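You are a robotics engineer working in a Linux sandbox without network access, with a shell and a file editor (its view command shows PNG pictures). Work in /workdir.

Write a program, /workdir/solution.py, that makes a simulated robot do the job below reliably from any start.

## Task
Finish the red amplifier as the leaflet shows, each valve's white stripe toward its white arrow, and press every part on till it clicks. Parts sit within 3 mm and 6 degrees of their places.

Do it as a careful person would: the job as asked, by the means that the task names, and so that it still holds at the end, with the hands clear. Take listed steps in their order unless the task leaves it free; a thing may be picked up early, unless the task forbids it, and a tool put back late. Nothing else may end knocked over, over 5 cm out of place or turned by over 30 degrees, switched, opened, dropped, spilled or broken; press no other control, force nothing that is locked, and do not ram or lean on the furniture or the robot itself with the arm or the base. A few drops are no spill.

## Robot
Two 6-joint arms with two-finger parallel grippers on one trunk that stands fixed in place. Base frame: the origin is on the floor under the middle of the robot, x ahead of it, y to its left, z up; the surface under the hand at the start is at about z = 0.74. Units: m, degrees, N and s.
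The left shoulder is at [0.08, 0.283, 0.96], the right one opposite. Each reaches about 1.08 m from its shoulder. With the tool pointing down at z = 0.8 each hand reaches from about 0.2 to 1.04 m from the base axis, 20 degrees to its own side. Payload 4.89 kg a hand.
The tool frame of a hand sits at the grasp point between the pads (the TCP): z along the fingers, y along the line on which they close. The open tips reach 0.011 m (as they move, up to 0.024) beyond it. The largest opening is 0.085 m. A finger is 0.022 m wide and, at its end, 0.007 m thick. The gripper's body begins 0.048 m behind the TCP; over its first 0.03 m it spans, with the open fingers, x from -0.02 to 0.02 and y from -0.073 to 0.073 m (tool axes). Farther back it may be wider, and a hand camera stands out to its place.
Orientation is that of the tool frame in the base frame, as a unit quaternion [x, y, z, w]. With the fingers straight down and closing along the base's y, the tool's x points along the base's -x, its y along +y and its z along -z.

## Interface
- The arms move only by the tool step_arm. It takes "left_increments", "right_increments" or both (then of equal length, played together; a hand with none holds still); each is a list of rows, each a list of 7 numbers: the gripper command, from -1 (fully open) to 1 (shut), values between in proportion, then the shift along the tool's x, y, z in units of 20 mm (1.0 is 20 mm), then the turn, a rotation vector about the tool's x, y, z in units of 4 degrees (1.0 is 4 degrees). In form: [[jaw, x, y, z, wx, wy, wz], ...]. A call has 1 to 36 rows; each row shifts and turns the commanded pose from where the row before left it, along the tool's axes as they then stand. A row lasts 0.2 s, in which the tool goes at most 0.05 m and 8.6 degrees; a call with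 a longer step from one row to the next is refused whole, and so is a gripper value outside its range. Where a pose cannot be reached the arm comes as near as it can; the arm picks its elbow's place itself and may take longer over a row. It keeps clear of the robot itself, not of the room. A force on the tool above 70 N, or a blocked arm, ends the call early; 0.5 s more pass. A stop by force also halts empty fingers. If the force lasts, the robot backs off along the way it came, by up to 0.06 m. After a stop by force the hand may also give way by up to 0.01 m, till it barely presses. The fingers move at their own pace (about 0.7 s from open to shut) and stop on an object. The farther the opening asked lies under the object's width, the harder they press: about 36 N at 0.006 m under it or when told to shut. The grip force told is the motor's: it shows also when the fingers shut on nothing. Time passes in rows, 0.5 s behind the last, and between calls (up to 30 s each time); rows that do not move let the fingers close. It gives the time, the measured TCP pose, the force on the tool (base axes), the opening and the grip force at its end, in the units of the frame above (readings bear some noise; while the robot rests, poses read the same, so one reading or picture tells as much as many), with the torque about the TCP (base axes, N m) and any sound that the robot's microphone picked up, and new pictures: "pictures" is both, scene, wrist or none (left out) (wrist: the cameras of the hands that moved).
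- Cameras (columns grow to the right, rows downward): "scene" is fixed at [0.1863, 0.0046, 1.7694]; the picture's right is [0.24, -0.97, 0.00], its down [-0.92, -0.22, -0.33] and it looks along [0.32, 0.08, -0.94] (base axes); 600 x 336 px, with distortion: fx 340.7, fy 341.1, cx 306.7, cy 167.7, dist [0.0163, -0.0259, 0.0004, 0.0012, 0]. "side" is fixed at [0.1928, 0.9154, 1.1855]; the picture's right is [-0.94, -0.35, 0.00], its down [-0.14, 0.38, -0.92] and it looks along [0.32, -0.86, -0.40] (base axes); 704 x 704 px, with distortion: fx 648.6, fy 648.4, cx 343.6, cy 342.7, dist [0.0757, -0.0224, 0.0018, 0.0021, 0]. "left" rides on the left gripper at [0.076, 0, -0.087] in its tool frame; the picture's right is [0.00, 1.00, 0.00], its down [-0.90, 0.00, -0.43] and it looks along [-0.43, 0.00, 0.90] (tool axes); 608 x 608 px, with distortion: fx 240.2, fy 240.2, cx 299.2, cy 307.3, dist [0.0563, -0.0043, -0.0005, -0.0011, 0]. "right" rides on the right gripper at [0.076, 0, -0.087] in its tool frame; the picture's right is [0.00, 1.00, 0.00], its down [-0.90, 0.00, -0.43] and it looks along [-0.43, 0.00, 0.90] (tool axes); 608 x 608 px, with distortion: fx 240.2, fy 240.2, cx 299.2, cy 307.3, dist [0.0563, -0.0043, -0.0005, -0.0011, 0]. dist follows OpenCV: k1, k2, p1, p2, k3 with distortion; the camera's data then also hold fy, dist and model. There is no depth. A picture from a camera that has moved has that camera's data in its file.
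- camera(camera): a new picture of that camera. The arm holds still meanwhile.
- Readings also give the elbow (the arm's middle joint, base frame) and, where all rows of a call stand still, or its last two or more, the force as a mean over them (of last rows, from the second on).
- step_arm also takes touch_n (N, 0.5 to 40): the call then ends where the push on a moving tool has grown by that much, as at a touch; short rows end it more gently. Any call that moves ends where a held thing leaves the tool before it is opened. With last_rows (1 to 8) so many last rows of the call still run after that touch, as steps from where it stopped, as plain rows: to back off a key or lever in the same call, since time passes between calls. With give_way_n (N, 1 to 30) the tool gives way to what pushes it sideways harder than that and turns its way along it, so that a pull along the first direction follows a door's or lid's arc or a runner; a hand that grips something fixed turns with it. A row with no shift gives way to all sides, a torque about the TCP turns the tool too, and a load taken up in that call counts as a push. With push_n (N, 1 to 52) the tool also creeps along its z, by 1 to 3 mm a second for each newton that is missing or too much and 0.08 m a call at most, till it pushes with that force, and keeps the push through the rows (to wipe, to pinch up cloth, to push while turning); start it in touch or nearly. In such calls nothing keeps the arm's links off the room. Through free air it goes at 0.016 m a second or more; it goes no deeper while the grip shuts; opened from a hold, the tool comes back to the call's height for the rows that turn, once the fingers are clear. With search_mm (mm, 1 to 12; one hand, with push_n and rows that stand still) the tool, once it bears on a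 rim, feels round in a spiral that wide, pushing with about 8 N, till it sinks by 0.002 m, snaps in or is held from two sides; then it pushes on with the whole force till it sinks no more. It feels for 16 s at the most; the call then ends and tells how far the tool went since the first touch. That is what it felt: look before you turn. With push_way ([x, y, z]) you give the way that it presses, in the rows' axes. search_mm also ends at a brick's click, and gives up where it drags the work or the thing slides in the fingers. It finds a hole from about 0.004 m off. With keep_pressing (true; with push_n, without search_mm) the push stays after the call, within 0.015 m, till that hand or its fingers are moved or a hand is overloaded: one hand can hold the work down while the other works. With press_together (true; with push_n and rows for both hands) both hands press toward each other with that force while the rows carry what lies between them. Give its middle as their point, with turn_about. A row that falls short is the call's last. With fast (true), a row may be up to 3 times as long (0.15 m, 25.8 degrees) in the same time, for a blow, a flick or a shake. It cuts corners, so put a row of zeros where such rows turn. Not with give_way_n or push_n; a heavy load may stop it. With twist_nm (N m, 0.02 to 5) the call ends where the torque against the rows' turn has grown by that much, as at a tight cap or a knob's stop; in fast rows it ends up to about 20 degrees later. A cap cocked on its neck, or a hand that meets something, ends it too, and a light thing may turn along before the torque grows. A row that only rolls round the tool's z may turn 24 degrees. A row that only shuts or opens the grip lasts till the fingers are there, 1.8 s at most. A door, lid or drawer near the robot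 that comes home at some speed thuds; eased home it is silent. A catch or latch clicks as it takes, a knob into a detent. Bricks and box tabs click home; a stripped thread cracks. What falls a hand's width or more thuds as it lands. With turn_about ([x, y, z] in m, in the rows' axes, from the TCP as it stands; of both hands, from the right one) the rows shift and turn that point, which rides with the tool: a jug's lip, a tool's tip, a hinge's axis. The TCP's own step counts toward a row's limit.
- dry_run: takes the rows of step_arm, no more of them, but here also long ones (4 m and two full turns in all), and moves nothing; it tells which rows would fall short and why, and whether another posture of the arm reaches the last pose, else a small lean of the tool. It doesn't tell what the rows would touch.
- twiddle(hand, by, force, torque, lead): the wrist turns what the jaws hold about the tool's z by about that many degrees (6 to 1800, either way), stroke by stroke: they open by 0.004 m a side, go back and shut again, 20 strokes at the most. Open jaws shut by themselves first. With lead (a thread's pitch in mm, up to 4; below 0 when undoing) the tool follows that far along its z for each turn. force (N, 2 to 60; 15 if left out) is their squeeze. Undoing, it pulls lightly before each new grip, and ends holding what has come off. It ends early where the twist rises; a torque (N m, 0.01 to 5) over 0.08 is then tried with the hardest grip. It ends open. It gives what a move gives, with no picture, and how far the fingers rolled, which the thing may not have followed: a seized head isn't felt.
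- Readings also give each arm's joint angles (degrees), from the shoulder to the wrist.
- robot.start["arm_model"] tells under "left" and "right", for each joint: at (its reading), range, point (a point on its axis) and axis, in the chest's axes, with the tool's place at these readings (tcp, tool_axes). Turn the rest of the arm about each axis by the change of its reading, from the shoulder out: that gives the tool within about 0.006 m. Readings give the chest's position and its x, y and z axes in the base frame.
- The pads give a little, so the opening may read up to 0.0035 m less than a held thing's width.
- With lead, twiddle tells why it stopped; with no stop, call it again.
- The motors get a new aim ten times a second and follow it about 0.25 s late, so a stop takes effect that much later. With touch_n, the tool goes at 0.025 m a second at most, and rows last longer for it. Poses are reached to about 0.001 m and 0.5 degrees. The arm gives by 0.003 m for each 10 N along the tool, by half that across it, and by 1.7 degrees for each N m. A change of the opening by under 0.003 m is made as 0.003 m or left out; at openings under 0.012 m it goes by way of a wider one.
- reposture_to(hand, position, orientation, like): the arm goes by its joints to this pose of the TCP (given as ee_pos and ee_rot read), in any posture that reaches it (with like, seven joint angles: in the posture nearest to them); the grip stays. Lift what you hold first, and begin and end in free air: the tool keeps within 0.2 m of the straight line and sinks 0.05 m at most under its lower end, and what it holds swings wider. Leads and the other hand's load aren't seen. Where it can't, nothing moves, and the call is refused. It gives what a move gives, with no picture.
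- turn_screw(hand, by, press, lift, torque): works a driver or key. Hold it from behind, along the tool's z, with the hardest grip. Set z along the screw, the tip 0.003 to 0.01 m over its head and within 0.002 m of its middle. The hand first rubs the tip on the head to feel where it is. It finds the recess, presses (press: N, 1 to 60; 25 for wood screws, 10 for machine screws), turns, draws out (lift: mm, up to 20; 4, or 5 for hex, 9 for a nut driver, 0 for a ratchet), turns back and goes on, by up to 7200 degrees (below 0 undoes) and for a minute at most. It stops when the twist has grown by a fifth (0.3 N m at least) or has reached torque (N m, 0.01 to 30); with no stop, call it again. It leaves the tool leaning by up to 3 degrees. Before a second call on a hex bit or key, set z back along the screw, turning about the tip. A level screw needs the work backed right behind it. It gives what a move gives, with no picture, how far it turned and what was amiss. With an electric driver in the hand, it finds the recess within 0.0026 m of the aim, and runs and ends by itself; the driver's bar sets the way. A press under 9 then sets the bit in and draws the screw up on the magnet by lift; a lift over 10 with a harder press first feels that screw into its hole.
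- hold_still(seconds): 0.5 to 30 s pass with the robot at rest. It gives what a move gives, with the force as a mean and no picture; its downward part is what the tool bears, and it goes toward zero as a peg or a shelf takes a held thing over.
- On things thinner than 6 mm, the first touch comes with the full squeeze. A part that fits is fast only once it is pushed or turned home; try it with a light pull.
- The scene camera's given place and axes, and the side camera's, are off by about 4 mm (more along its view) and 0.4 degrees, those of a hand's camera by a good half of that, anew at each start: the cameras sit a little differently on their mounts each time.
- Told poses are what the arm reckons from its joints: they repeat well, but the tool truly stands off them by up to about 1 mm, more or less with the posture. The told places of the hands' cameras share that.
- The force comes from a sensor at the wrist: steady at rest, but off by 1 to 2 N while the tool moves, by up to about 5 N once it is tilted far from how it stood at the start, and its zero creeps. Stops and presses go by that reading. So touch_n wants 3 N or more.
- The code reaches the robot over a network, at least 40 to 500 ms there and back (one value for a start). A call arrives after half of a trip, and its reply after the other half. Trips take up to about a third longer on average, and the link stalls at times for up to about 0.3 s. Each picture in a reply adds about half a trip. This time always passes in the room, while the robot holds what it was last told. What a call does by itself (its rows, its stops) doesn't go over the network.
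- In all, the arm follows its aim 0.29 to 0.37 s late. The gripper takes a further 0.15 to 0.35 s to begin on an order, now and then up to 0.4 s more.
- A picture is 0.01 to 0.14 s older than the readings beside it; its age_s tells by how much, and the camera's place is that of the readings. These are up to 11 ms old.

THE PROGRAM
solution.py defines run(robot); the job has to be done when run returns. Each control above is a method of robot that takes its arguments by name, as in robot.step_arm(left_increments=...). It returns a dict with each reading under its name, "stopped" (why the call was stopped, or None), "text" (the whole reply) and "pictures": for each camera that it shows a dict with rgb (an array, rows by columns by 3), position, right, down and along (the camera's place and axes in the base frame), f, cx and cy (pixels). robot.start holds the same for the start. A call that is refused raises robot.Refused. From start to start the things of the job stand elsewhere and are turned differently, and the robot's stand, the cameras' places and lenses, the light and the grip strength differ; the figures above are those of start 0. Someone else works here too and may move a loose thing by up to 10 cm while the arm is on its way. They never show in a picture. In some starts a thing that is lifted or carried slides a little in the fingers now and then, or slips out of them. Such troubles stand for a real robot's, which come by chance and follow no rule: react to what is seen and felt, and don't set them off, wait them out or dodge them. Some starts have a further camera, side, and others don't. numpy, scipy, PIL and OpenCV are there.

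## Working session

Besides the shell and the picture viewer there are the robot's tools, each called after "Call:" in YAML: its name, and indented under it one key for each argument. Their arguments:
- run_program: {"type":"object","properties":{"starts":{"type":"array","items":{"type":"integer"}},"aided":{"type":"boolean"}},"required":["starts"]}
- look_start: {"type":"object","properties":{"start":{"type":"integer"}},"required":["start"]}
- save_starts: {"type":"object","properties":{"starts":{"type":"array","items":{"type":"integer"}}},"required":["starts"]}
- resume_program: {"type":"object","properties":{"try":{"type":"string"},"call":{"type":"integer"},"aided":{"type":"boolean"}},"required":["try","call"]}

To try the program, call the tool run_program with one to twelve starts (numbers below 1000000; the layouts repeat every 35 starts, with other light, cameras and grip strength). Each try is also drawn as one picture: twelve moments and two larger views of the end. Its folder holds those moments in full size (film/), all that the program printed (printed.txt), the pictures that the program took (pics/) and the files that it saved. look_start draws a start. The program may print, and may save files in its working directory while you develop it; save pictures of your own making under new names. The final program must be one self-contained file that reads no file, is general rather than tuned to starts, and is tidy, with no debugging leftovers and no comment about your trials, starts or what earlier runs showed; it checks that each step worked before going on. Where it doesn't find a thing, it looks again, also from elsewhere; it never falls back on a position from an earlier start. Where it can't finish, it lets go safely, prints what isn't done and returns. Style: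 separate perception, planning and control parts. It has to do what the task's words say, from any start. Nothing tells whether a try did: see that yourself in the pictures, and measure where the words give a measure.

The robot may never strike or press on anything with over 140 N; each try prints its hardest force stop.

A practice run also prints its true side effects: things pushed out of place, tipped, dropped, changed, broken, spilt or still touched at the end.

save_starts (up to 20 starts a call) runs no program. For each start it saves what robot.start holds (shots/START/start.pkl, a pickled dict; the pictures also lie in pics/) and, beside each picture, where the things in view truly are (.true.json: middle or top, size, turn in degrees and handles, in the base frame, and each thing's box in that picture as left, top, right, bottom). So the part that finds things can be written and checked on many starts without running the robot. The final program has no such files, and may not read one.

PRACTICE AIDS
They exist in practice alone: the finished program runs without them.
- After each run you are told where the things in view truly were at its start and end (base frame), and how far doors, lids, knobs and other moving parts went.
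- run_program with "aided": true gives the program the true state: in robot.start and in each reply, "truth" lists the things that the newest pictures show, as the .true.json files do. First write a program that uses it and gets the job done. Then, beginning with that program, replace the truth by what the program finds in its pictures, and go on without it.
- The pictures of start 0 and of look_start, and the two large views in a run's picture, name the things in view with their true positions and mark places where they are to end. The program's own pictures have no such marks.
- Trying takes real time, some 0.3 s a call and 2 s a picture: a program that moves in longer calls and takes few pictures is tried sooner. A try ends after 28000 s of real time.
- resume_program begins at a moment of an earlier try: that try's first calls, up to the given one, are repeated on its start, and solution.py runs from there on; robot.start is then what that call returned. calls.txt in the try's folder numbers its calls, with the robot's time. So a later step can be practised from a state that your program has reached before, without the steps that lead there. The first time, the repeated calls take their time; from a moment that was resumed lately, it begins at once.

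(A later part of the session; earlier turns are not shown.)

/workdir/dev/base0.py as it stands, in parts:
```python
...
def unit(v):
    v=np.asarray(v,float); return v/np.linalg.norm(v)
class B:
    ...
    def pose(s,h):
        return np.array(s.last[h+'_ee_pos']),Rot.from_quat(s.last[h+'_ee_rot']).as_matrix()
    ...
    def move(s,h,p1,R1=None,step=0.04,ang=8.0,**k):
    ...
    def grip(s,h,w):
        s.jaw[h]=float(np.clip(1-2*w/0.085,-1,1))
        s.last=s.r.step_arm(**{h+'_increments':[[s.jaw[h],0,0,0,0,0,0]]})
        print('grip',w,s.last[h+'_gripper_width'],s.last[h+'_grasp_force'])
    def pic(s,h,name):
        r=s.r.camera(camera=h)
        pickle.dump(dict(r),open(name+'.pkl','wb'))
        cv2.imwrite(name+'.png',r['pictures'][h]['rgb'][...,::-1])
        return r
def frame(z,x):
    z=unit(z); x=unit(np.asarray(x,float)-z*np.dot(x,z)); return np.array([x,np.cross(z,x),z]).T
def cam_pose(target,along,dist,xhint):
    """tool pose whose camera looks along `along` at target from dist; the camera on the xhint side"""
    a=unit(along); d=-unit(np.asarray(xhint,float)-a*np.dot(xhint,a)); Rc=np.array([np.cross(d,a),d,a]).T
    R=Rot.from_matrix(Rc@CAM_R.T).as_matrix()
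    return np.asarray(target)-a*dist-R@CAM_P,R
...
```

View /workdir/runs/003_start0/film.png

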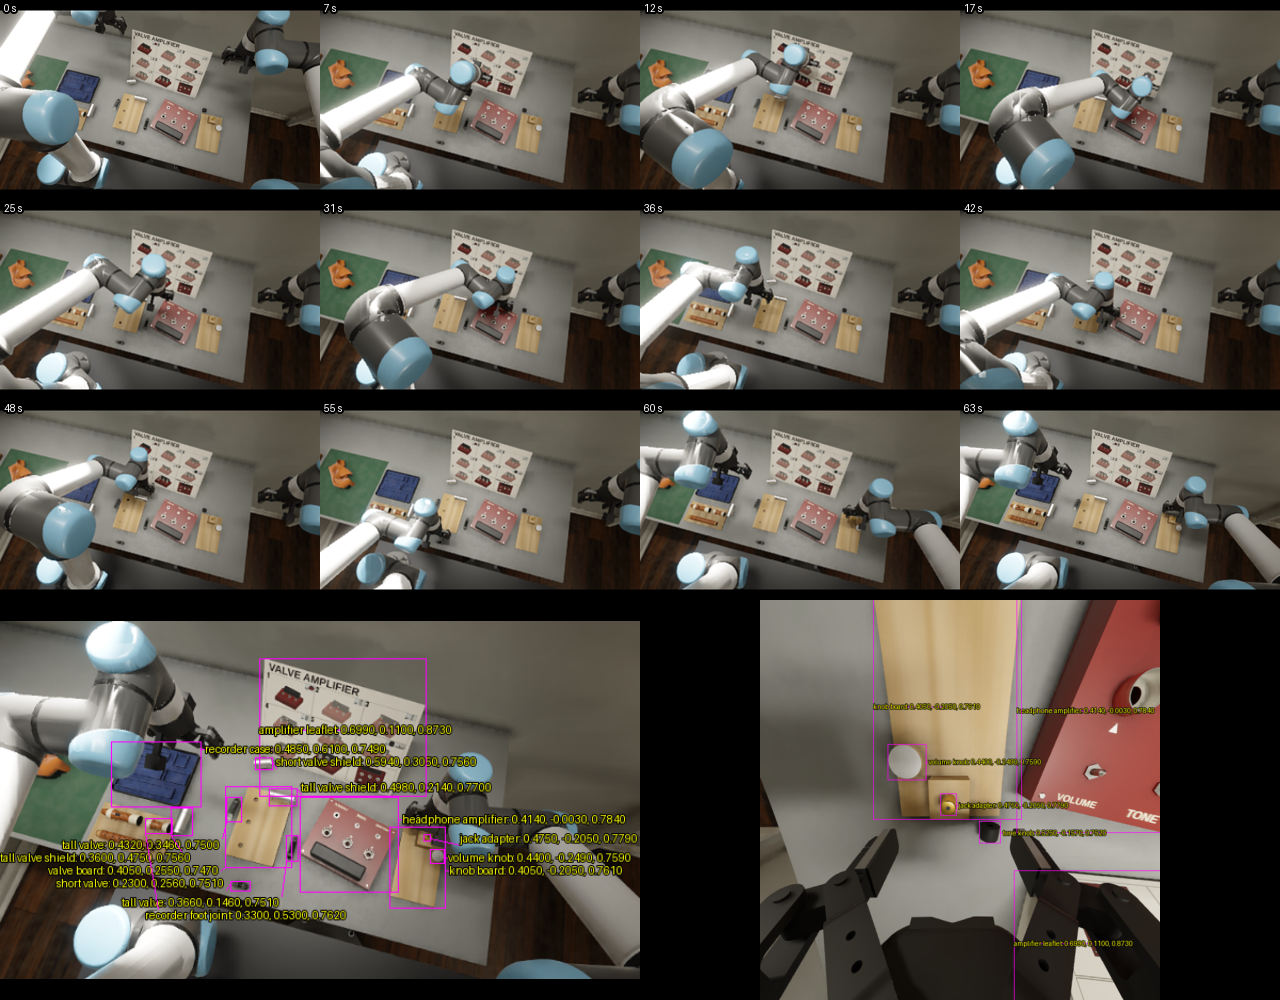

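```bash
cd /workdir/runs/003_start0; python3 -c "
import cv2,numpy as np
im=cv2.imread('leaf.png')[::-1,::-1]
cv2.imwrite('/tmp/a.png',cv2.resize(im[130:480,70:540],None,fx=3,fy=3,interpolation=cv2.INTER_CUBIC))
ims=[cv2.resize(cv2.imread(f'leaf{i}.png')[::-1,::-1][230:430,180:440],None,fx=2.5,fy=2.5,interpolation=cv2.INTER_CUBIC) for i in (0,1,2,5,4,3)]
cv2.imwrite('/tmp/b.png',np.vstack([np.hstack(ims[:3]),np.hstack(ims[3:])]))
"
```

```text
(no output)
```

View /tmp/a.png

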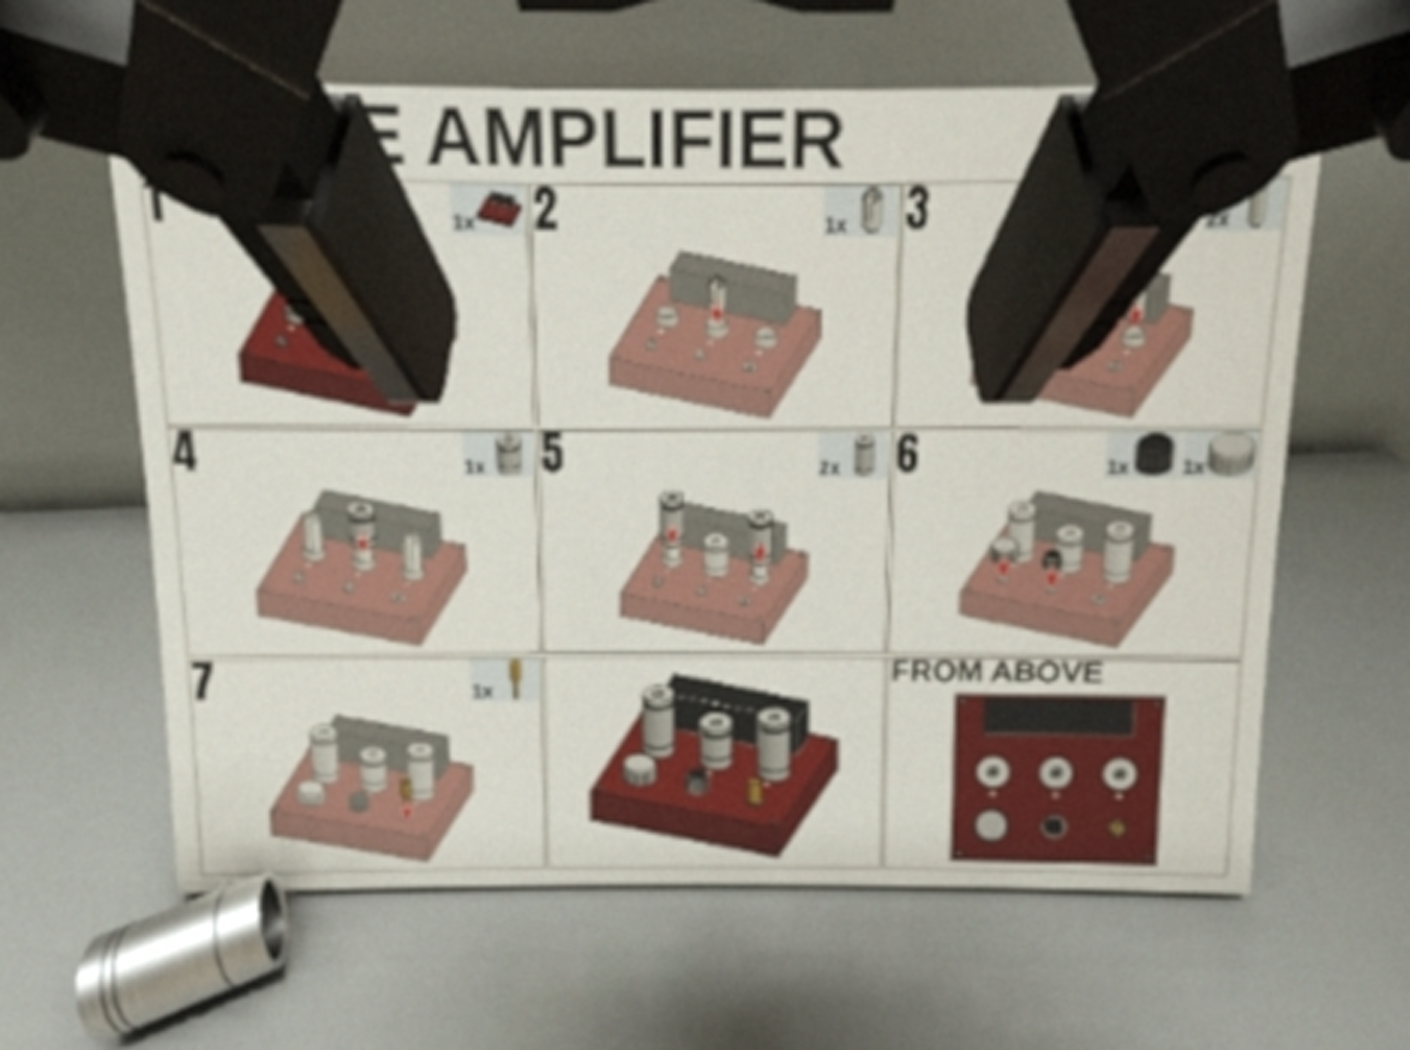

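View /tmp/b.png

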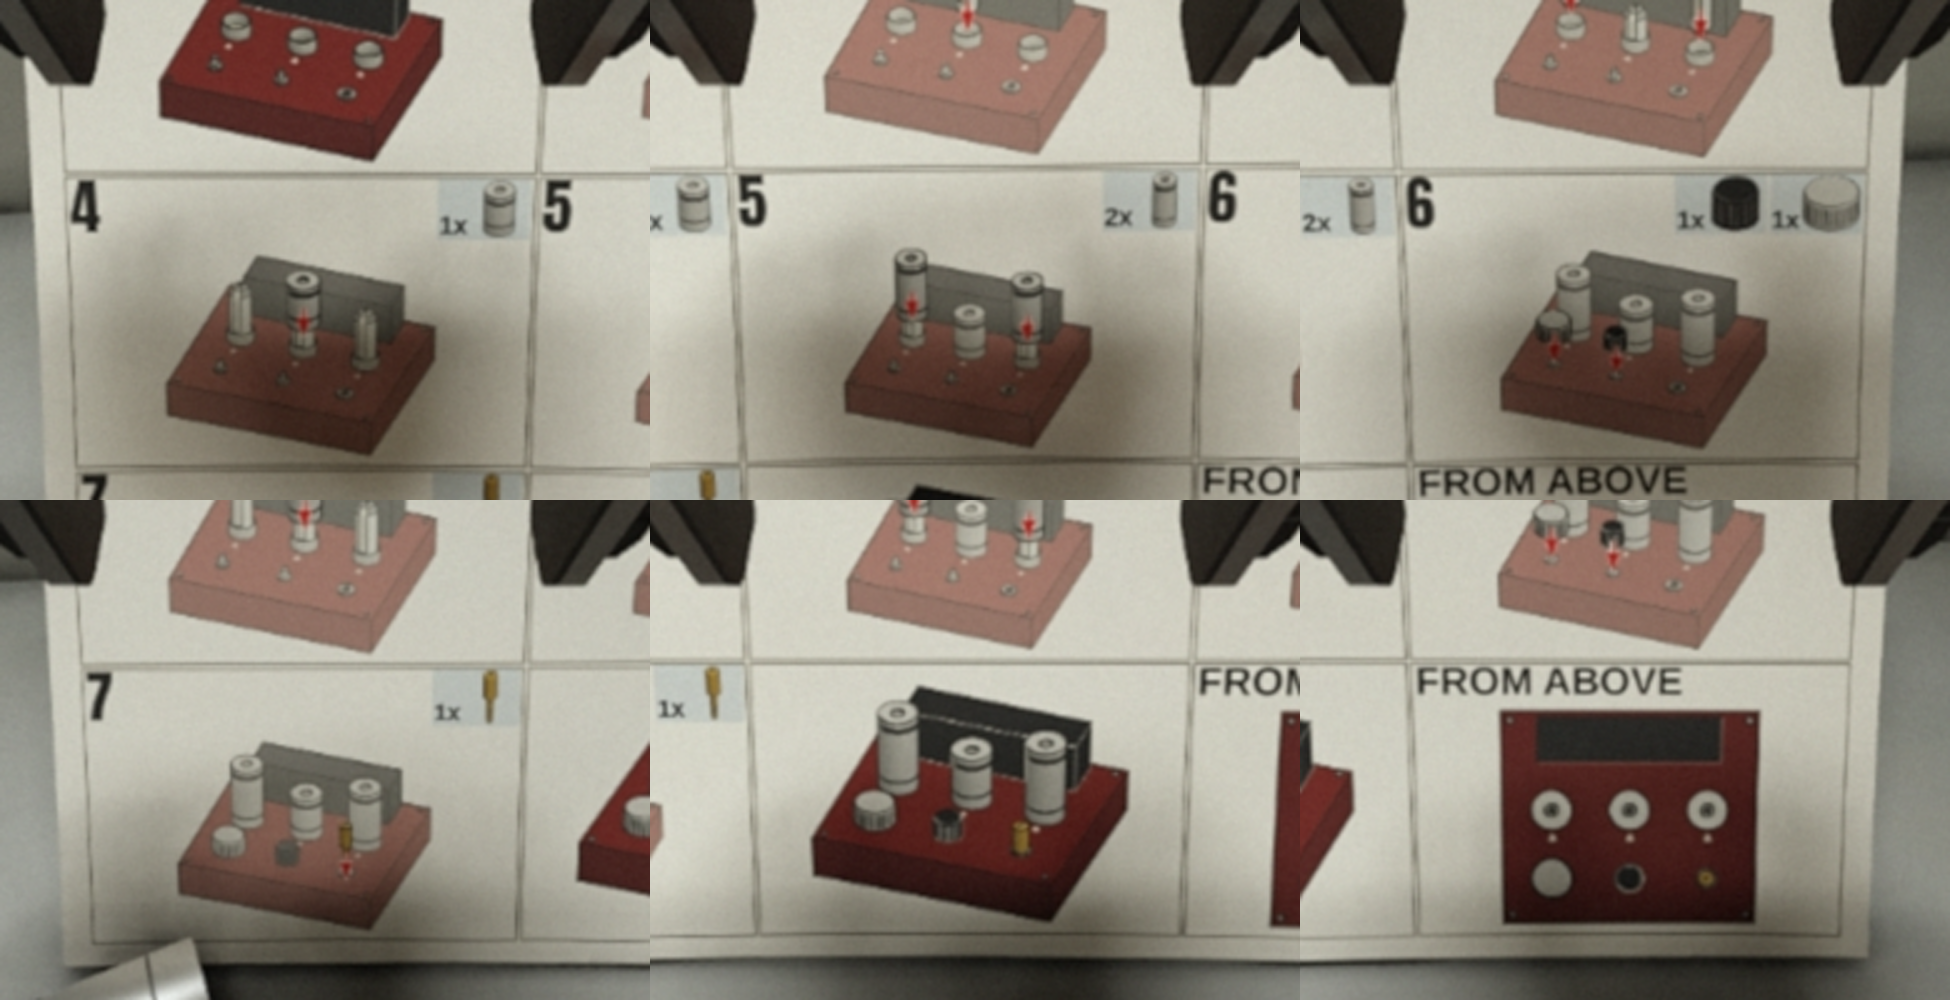

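```bash
cd /workdir/runs/003_start0; python3 -c "
import cv2,numpy as np
ims=[cv2.imread(f'{n}.png') for n in ('amp','amp2','vb','kb','kb2','s1')]
cv2.imwrite('/tmp/a.png',np.vstack([np.hstack(ims[:3]),np.hstack(ims[3:])]))
ims=[cv2.resize(cv2.imread(f'{n}.png')[227:387,220:380],None,fx=4,fy=4,interpolation=cv2.INTER_CUBIC) for n in ('v1','v2','v3','s1','amp2','kb2')]
cv2.imwrite('/tmp/b.png',np.vstack([np.hstack(ims[:3]),np.hstack(ims[3:])]))
"
```

```text
(no output)
```

View /tmp/a.png

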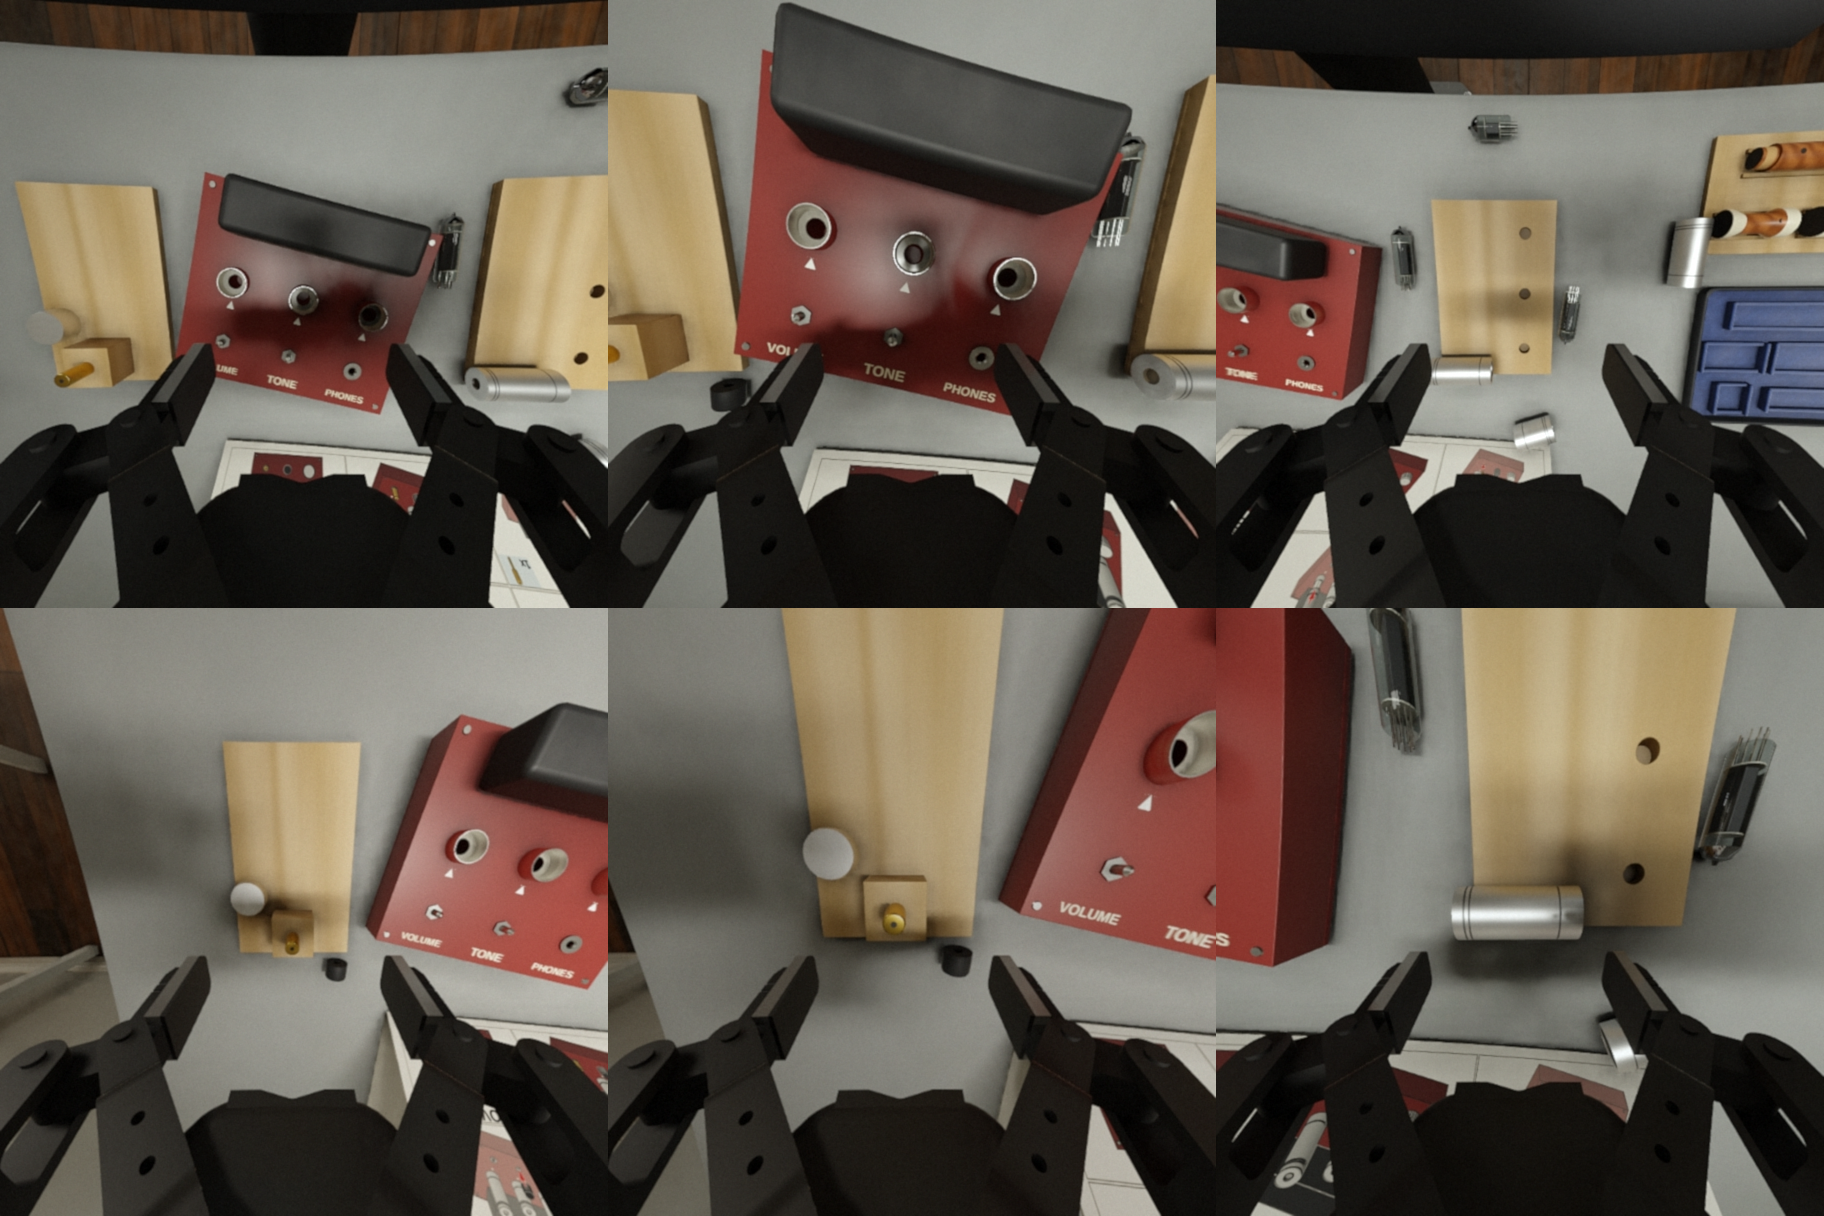

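View /tmp/b.png

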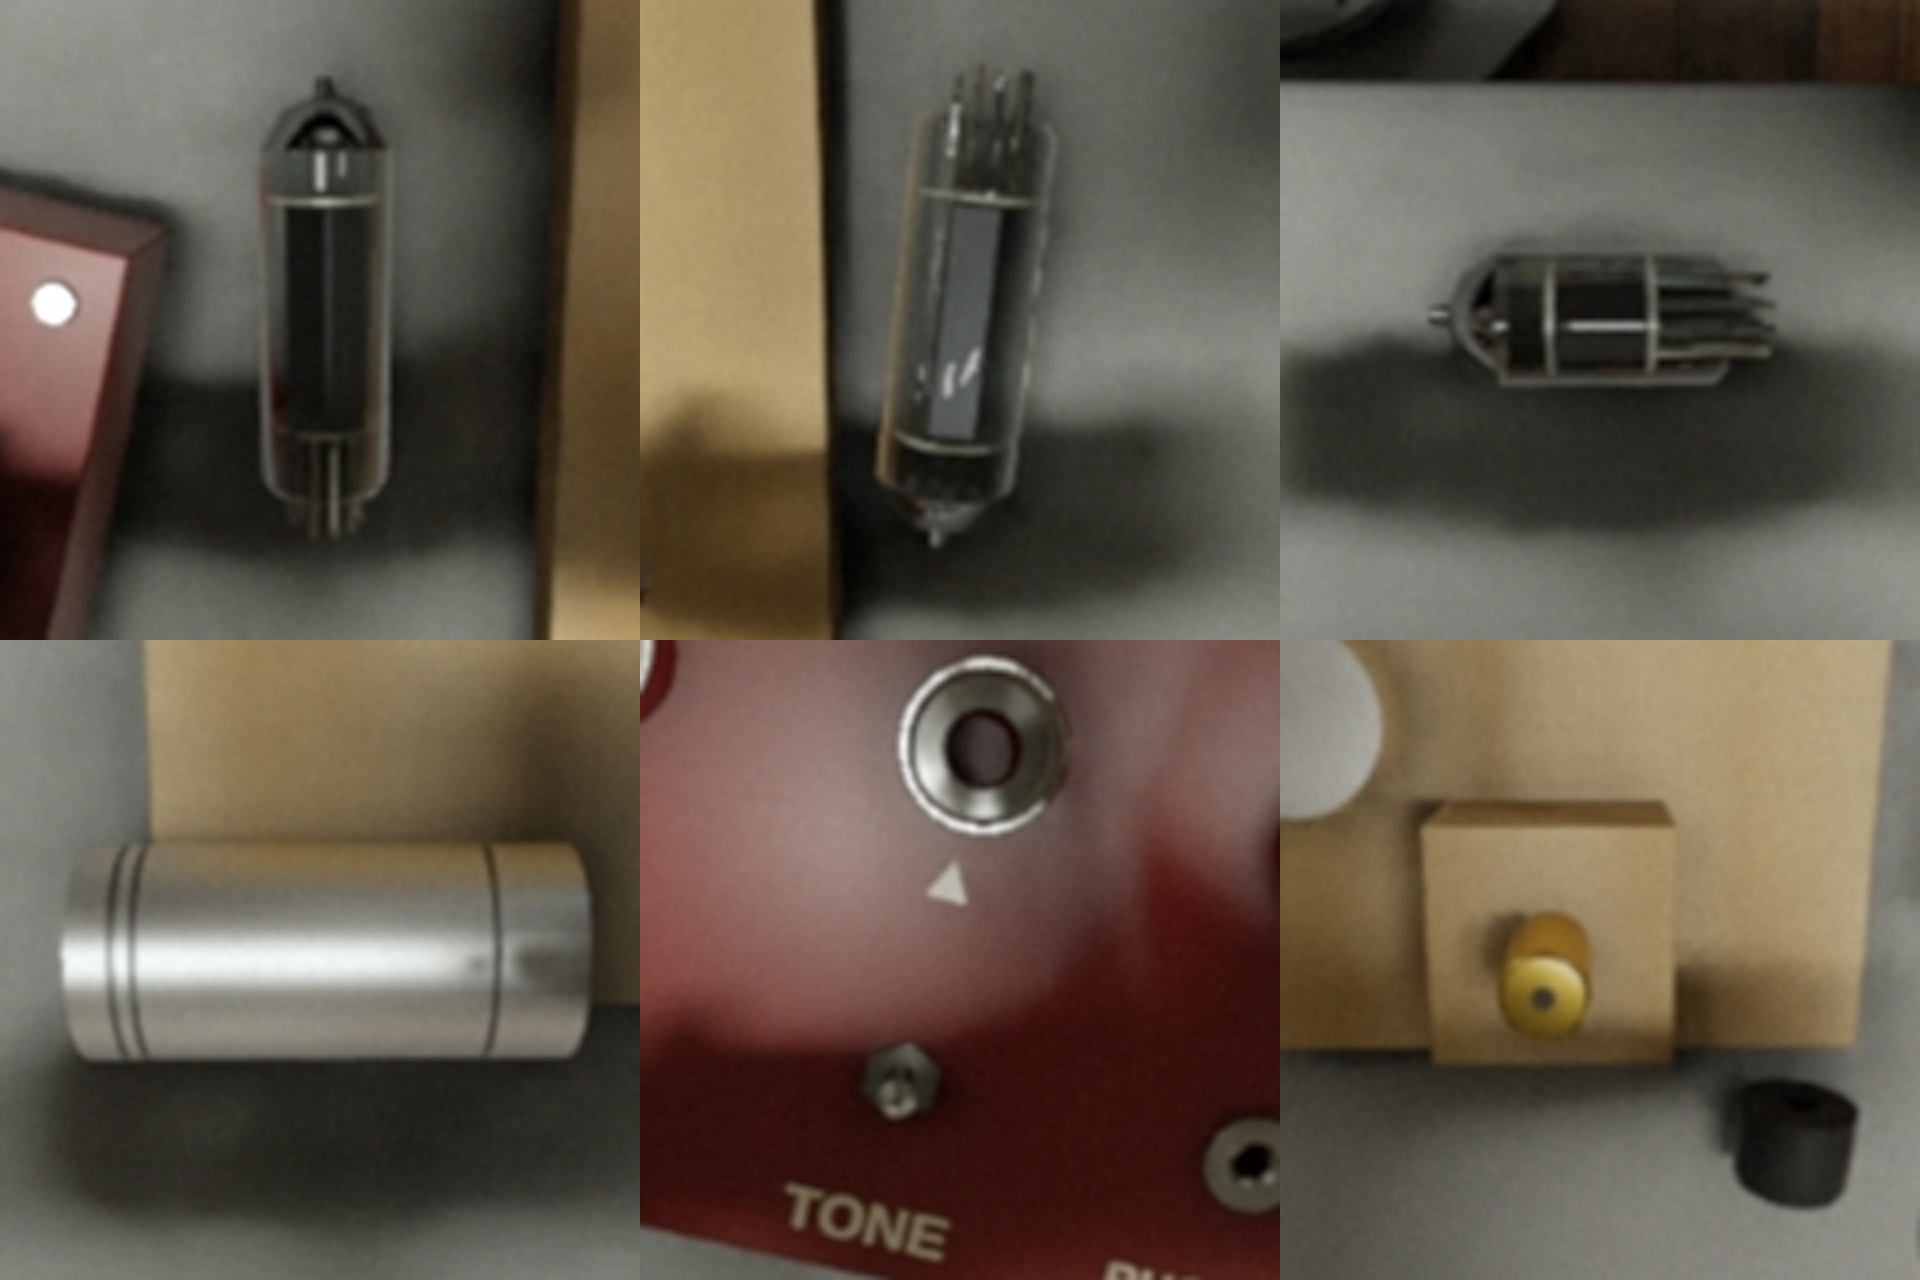

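```bash
cd /workdir/dev && cat >> base0.py <<'E'
def reach(w): return 0.011+np.sqrt(0.0575**2-(w/2-0.0057)**2)-0.044
def Rz(d): return Rot.from_euler('z',d,degrees=True).as_matrix()
def Rx(d): return Rot.from_euler('x',d,degrees=True).as_matrix()
def Ry(d): return Rot.from_euler('y',d,degrees=True).as_matrix()
DOWN=frame([0,0,-1],[-1,0,0])
E
cat > e2.py <<'E'
def run(robot):
    b=B(robot)
    b.move('right',[0.5,-0.3,1.05],DOWN)
    b.move('left',[0.38,0.146,1.0],DOWN)
    b.grip('left',0.04)
    b.move('left',[0.378,0.146,0.80],DOWN)
    b.pic('left','pre')
    b.move('left',[0.378,0.146,0.74+0.003+reach(0.021)],DOWN,step=0.01,touch_n=6)
    b.pic('left','at')
    b.grip('left',0.0); print(b.last['text'])
    b.move('left',[0.378,0.146,0.9],DOWN)
    b.pic('left','held')
    # part axis (toward dome) = +x tool, axis is 0.0168 beyond the TCP
    H=np.array([0.5,0.02,0.93])
    zl=unit([0,-1,-1]); ax=unit([0,-1,1])
    Rl=frame(zl,ax)
    b.move('left',H-zl*0.0168,Rl)
    top=H+ax*(0.0355+0.012)
    for xr in ([-1,0,0],):
        Rr=frame(-ax,xr)
        b.move('right',top+ax*0.06,Rr); b.pic('right','r_far'); b.pic('left','l_far')
        b.grip('right',0.04)
        b.move('right',top-ax*(0.028-reach(0.021)),Rr,step=0.01,touch_n=6); b.pic('right','r_at'); b.pic('left','l_at'); b.pic('side','side')
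        print(b.last['text'])
        b.grip('right',0); print(b.last['text'])
        b.grip('left',0.05); print(b.last['text'])
        b.move('left',H-zl*0.07,Rl)
        b.grip('left',0.085)
        b.pic('right','r_held')
    p,R=b.pose('right')
    b.move('left',*cam_pose(H,zl,0.14,[-1,0,0]))
    for i,a in enumerate(range(-150,151,50)):
        b.move('right',p,R@Rz(a)); b.pic('left',f'roll{i}')
E
cat base0.py e2.py > ../solution.py
```

```text
(no output)
```

Call:
run_program:
  starts: [0]
  aided: true

```text
start 0: the program ran to its end; ended at 65 s after 39 calls; force stops 0; side effects: none; picture: runs/004_start0/film.png
truly, at the start (base frame, m): headphone amplifier middle [0.414, -0.003, 0.784], turned 76.0 degrees; short valve middle [0.23, 0.256, 0.751], turned 0.0 degrees; tall valve middle [0.366, 0.146, 0.751], turned -90.0 degrees; tall valve middle [0.432, 0.346, 0.75], turned -7.0 degrees; short valve shield middle [0.594, 0.305, 0.756], turned -162.0 degrees; tall valve shield middle [0.36, 0.475, 0.756], turned 89.0 degrees; tall valve shield middle [0.498, 0.214, 0.77], turned -178.0 degrees; volume knob middle [0.44, -0.249, 0.759], turned -54.0 degrees; tone knob middle [0.525, -0.157, 0.752], turned 85.0 degrees; jack adapter middle [0.475, -0.205, 0.779], turned -90.0 degrees; amplifier leaflet middle [0.699, 0.11, 0.873], turned -95.0 degrees; knob board middle [0.405, -0.205, 0.761], turned -90.0 degrees; recorder case middle [0.485, 0.61, 0.749], turned -90.0 degrees; valve board middle [0.405, 0.255, 0.747], turned -90.0 degrees
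truly, at the end (base frame, m): headphone amplifier middle [0.414, -0.003, 0.784], turned 76.0 degrees; short valve middle [0.23, 0.256, 0.751], turned 0.0 degrees; tall valve middle [0.366, 0.146, 0.751], turned -90.0 degrees; tall valve middle [0.432, 0.346, 0.75], turned -7.0 degrees; short valve shield middle [0.594, 0.305, 0.756], turned -162.0 degrees; tall valve shield middle [0.36, 0.475, 0.756], turned 89.0 degrees; tall valve shield middle [0.498, 0.214, 0.77], turned -178.0 degrees; volume knob middle [0.44, -0.249, 0.759], turned -54.0 degrees; tone knob middle [0.525, -0.157, 0.752], turned 85.0 degrees; jack adapter middle [0.475, -0.205, 0.779], turned -90.0 degrees; amplifier leaflet middle [0.699, 0.11, 0.873], turned -95.0 degrees; knob board middle [0.405, -0.205, 0.761], turned -90.0 degrees; valve board middle [0.405, 0.255, 0.747], turned -90.0 degrees
t_ee_rot: [0.002, 0.924, 0.382, 0.001]
right_ft_force: [0.9, -1.5, 0.0]
right_mean force: [0.83, -1.56, 0.31]
right_wrist_torque: [0.11, 0.13, 0.07]
right_gripper_width: 0.0
right_grasp_force: 28.0
right_joint angles: [13.0, 13.0, 0.0, 119.4, 145.3, 46.6, 18.4]
right_elbow: [0.152, -0.3919, 1.3741]
right joints allow a turn about the tool's z of: [150.0, -190.0]
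chest position: [0.0001, 0.0001, 0.9601]
chest axes: [[1.0, 0.0, 0.0], [0.0, 1.0, 0.0], [0.0, 0.0, 1.0]]
grip 0.05 0.0504 0.0
time_s: 34.0
left_ee_pos: [0.4996, 0.0323, 0.942]
left_ee_rot: [0.653, -0.652, 0.271, 0.274]
left_ft_force: [-0.3, 0.4, -1.3]
left_mean force: [-0.31, 0.33, -1.28]
left_wrist_torque: [-0.22, 0.01, -0.06]
left_gripper_width: 0.0504
left_grasp_force: 0.0
left_joint angles: [10.2, 13.3, 0.0, 122.0, 145.2, 45.5, 104.4]
left_elbow: [0.155, 0.3959, 1.3739]
right_ee_pos: [0.501, -0.0101, 0.9603]
right_ee_rot: [0.002, 0.924, 0.382, 0.001]
right_ft_force: [0.7, -1.4, 0.2]
right_mean force: [0.78, -1.49, 0.26]
right_wrist_torque: [0.08, 0.11, 0.04]
right_gripper_width: 0.0
right_grasp_force: 28.1
right_joint angles: [13.0, 13.0, 0.0, 119.4, 145.3, 46.6, 18.4]
right_elbow: [0.152, -0.3919, 1.3741]
left joints allow a turn about the tool's z of: [280.0, -70.0]
chest position: [0.0001, 0.0001, 0.9601]
chest axes: [[1.0, 0.0, 0.0], [0.0, 1.0, 0.0], [0.0, 0.0, 1.0]]
move left [0.5    0.0695 0.9795] err [ 0.7    -0.3975 -0.3975] 0.32 [5.9, 6.5, 0.0, 121.6, 134.3, 45.5, 98.5] [0.0, 0.0, -2.0]
grip 0.085 0.0852 0.0
move left [0.5312 0.0403 0.9503] err [ 0.1868 -0.2478  0.0522] 0.36 [8.9, 24.5, 0.0, 95.4, 92.5, 46.0, -13.2] [0.1, -0.7, 0.1]
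move right [ 0.501  -0.0101  0.9603] err [-0.1  0.2  0.2] 0.24 [12.9, 13.1, 0.0, 119.3, 144.9, 46.4, -131.7] [0.8, -1.6, 0.2]
move right [ 0.501  -0.0101  0.9603] err [-0.5  0.1  0.1] 0.24 [13.0, 13.0, 0.0, 119.5, 145.3, 46.4, -81.8] [0.2, -1.6, 0.1]
move right [ 0.501  -0.0101  0.9603] err [-0.2 -0.1 -0.1] 0.38 [13.0, 13.0, 0.0, 119.6, 145.9, 46.7, -31.1] [0.4, -1.4, -0.1]
move right [ 0.501  -0.0101  0.9603] err [0.2 0.  0.4] 0.19 [12.9, 13.0, 0.0, 119.3, 145.0, 46.5, 18.4] [1.1, -1.9, 0.6]
move right [ 0.501  -0.0101  0.9603] err [0.3 0.  0.1] 0.29 [13.0, 13.1, 0.0, 119.1, 144.7, 46.7, 68.0] [0.8, -1.8, 0.2]
move right [ 0.501  -0.0101  0.9603] err [ 0.3 -0.4  0.2] 0.23 [12.9, 13.0, 0.0, 119.4, 145.3, 46.5, 118.1] [0.6, -1.1, 0.2]
move right [ 0.501  -0.0101  0.9603] err [ 0.2 -0.3 -0.6] 0.17 [12.9, 13.1, 0.0, 119.5, 145.4, 46.6, 168.5] [0.5, -1.5, 0.5]
```

```bash
cd /workdir/runs/004_start0; grep -E '^(move|grip|stopped)' printed.txt | head -20; cat > /workdir/dev/mont.py <<'E'
import sys,cv2,numpy as np
# usage: mont.py out cols scale crop(x0,y0,x1,y1 or -) files...
out,cols,sc,crop=sys.argv[1],int(sys.argv[2]),float(sys.argv[3]),sys.argv[4]
ims=[]
for f in sys.argv[5:]:
    im=cv2.imread(f)
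    if crop!='-':
        x0,y0,x1,y1=map(int,crop.split(',')); im=im[y0:y1,x0:x1]
    im=cv2.resize(im,None,fx=sc,fy=sc,interpolation=cv2.INTER_CUBIC if sc>1 else cv2.INTER_AREA)
    if ims and im.shape!=ims[0].shape: im=cv2.resize(im,ims[0].shape[1::-1])
    cv2.putText(im,f.split('/')[-1][:-4],(3,12),0,0.45,(0,255,255),1)
    ims.append(im)
while len(ims)%cols: ims.append(ims[0]*0)
cv2.imwrite(out,np.vstack([np.hstack(ims[i:i+cols]) for i in range(0,len(ims),cols)]))
E
python3 /workdir/dev/mont.py /tmp/a.png 4 0.7 - pre.png at.png held.png r_far.png l_far.png r_at.png l_at.png side.png
```

```text
move right [ 0.5  -0.3   1.05] err [0.4 0.1 0. ] 0.26 [-1.9, -6.2, 0.0, 109.6, 103.6, 89.9, -1.9] [0.0, 0.1, 0.8]
move left [0.38  0.146 1.   ] err [-0.3  0.1 -0.1] 0.16 [22.1, -9.2, 0.0, 119.7, 110.6, 90.2, 22.1] [-0.2, 0.6, 0.0]
grip 0.04 0.0404 0.1
move left [0.378 0.146 0.8  ] err [ 0.  -0.6 -0.8] 0.11 [22.2, 12.6, 0.0, 135.7, 148.1, 90.0, 22.2] [-2.5, 1.2, 6.3]
stopped stopped in row 2 (left hand): the force on the tool changed by as much as was asked; the commanded pose now lies on the row's line, as far along as the tool got
move left [0.378  0.146  0.7673] err [ 0.1    -0.5    31.9007] 0.16 [22.1, 12.5, 0.0, 135.7, 148.2, 89.9, 22.1] [0.2, 0.6, -0.5]
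grip 0.0 0.0 24.7
move left [0.378 0.146 0.9  ] err [-0.5  0.3  0.1] 0.47 [22.2, -1.6, 0.0, 130.0, 128.8, 90.2, 22.3] [-0.2, -0.1, -1.2]
move left [0.5    0.0319 0.9419] err [-0.3     0.4206  0.2206] 0.48 [10.2, 13.2, 0.0, 122.0, 145.1, 45.6, 104.5] [-0.9, 0.7, -1.9]
move right [ 0.5   -0.056  1.006] err [-0.1   -0.286  0.486] 0.42 [7.5, 5.0, 0.0, 118.7, 130.8, 45.7, 10.1] [1.0, -1.7, 0.4]
grip 0.04 0.04 0.0
move right [ 0.5   -0.011  0.961] err [ 0.2     0.6708 -0.4708] 0.27 [13.0, 12.9, 0.0, 119.6, 145.4, 46.6, 18.4] [0.7, -1.8, 0.2]
grip 0 0.0 28.0
grip 0.05 0.0504 0.0
move left [0.5    0.0695 0.9795] err [ 0.7    -0.3975 -0.3975] 0.32 [5.9, 6.5, 0.0, 121.6, 134.3, 45.5, 98.5] [0.0, 0.0, -2.0]
grip 0.085 0.0852 0.0
move left [0.5312 0.0403 0.9503] err [ 0.1868 -0.2478  0.0522] 0.36 [8.9, 24.5, 0.0, 95.4, 92.5, 46.0, -13.2] [0.1, -0.7, 0.1]
move right [ 0.501  -0.0101  0.9603] err [-0.1  0.2  0.2] 0.24 [12.9, 13.1, 0.0, 119.3, 144.9, 46.4, -131.7] [0.8, -1.6, 0.2]
move right [ 0.501  -0.0101  0.9603] err [-0.5  0.1  0.1] 0.24 [13.0, 13.0, 0.0, 119.5, 145.3, 46.4, -81.8] [0.2, -1.6, 0.1]
move right [ 0.501  -0.0101  0.9603] err [-0.2 -0.1 -0.1] 0.38 [13.0, 13.0, 0.0, 119.6, 145.9, 46.7, -31.1] [0.4, -1.4, -0.1]
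```

View /tmp/a.png

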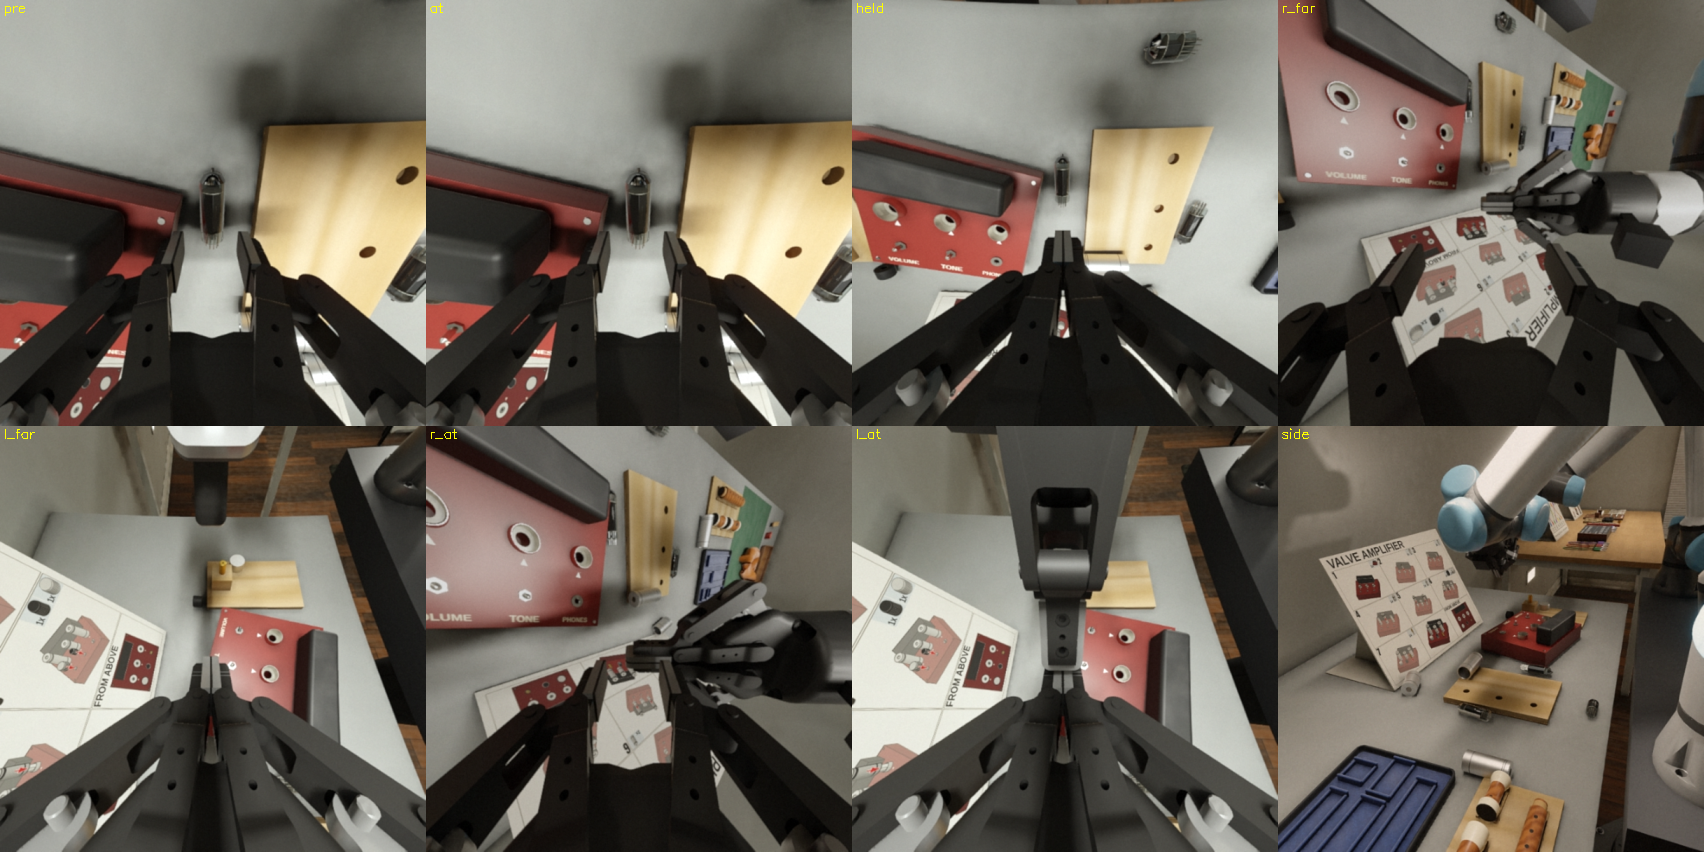

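```bash
cd /workdir/dev && cat > e2.py <<'E'
def run(robot):
    b=B(robot)
    b.move('right',[0.5,-0.3,1.05],DOWN)
    R=frame([0,0,-1],[0,-1,0])
    b.move('left',[0.3,0.256,1.0],R)
    b.grip('left',0.04)
    g=np.array([0.23,0.256+0.015,0])
    b.move('left',g+[0,0,0.80],R)
    b.pic('left','pre')
    b.move('left',g+[0,0,0.74+0.003+reach(0.021)],R,step=0.01,touch_n=6)
    b.pic('left','at')
    b.grip('left',0.0); print(b.last['text'])
    b.move('left',g+[0,0,0.93],R)
    b.pic('left','held')
    H=np.array([0.5,0.02,0.93])
    zl=unit([0,-1,-1]); ax=unit([0,-1,1])
    Rl=frame(zl,ax)
    b.move('left',H-zl*0.0168,Rl)
    tip=H+ax*(0.0135)
    Rr=frame(-ax,[-1,0,0])
    b.move('right',tip+ax*0.08,Rr); b.pic('right','r_far'); b.pic('left','l_far')
    b.grip('right',0.04)
    b.move('right',tip+ax*(reach(0.021)),Rr,step=0.01,touch_n=6); b.pic('right','r_at'); b.pic('left','l_at'); b.pic('side','side')
    b.grip('right',0); print(b.last['text'])
    b.grip('left',0.05); print(b.last['text'])
    b.move('left',H-zl*0.07,Rl)
    b.grip('left',0.085)
    b.pic('right','r_held')
    p,R=b.pose('right')
    b.move('left',*cam_pose(H,zl,0.14,[-1,0,0]))
    for i,a in enumerate(range(-180,151,45)):
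        b.move('right',p,R@Rz(a/2) if i==0 else R@Rz(a)); 
        if i==0: b.move('right',p,R@Rz(a))
        b.pic('left',f'roll{i}')
E
cat base0.py e2.py > ../solution.py
```

```text
(no output)
```

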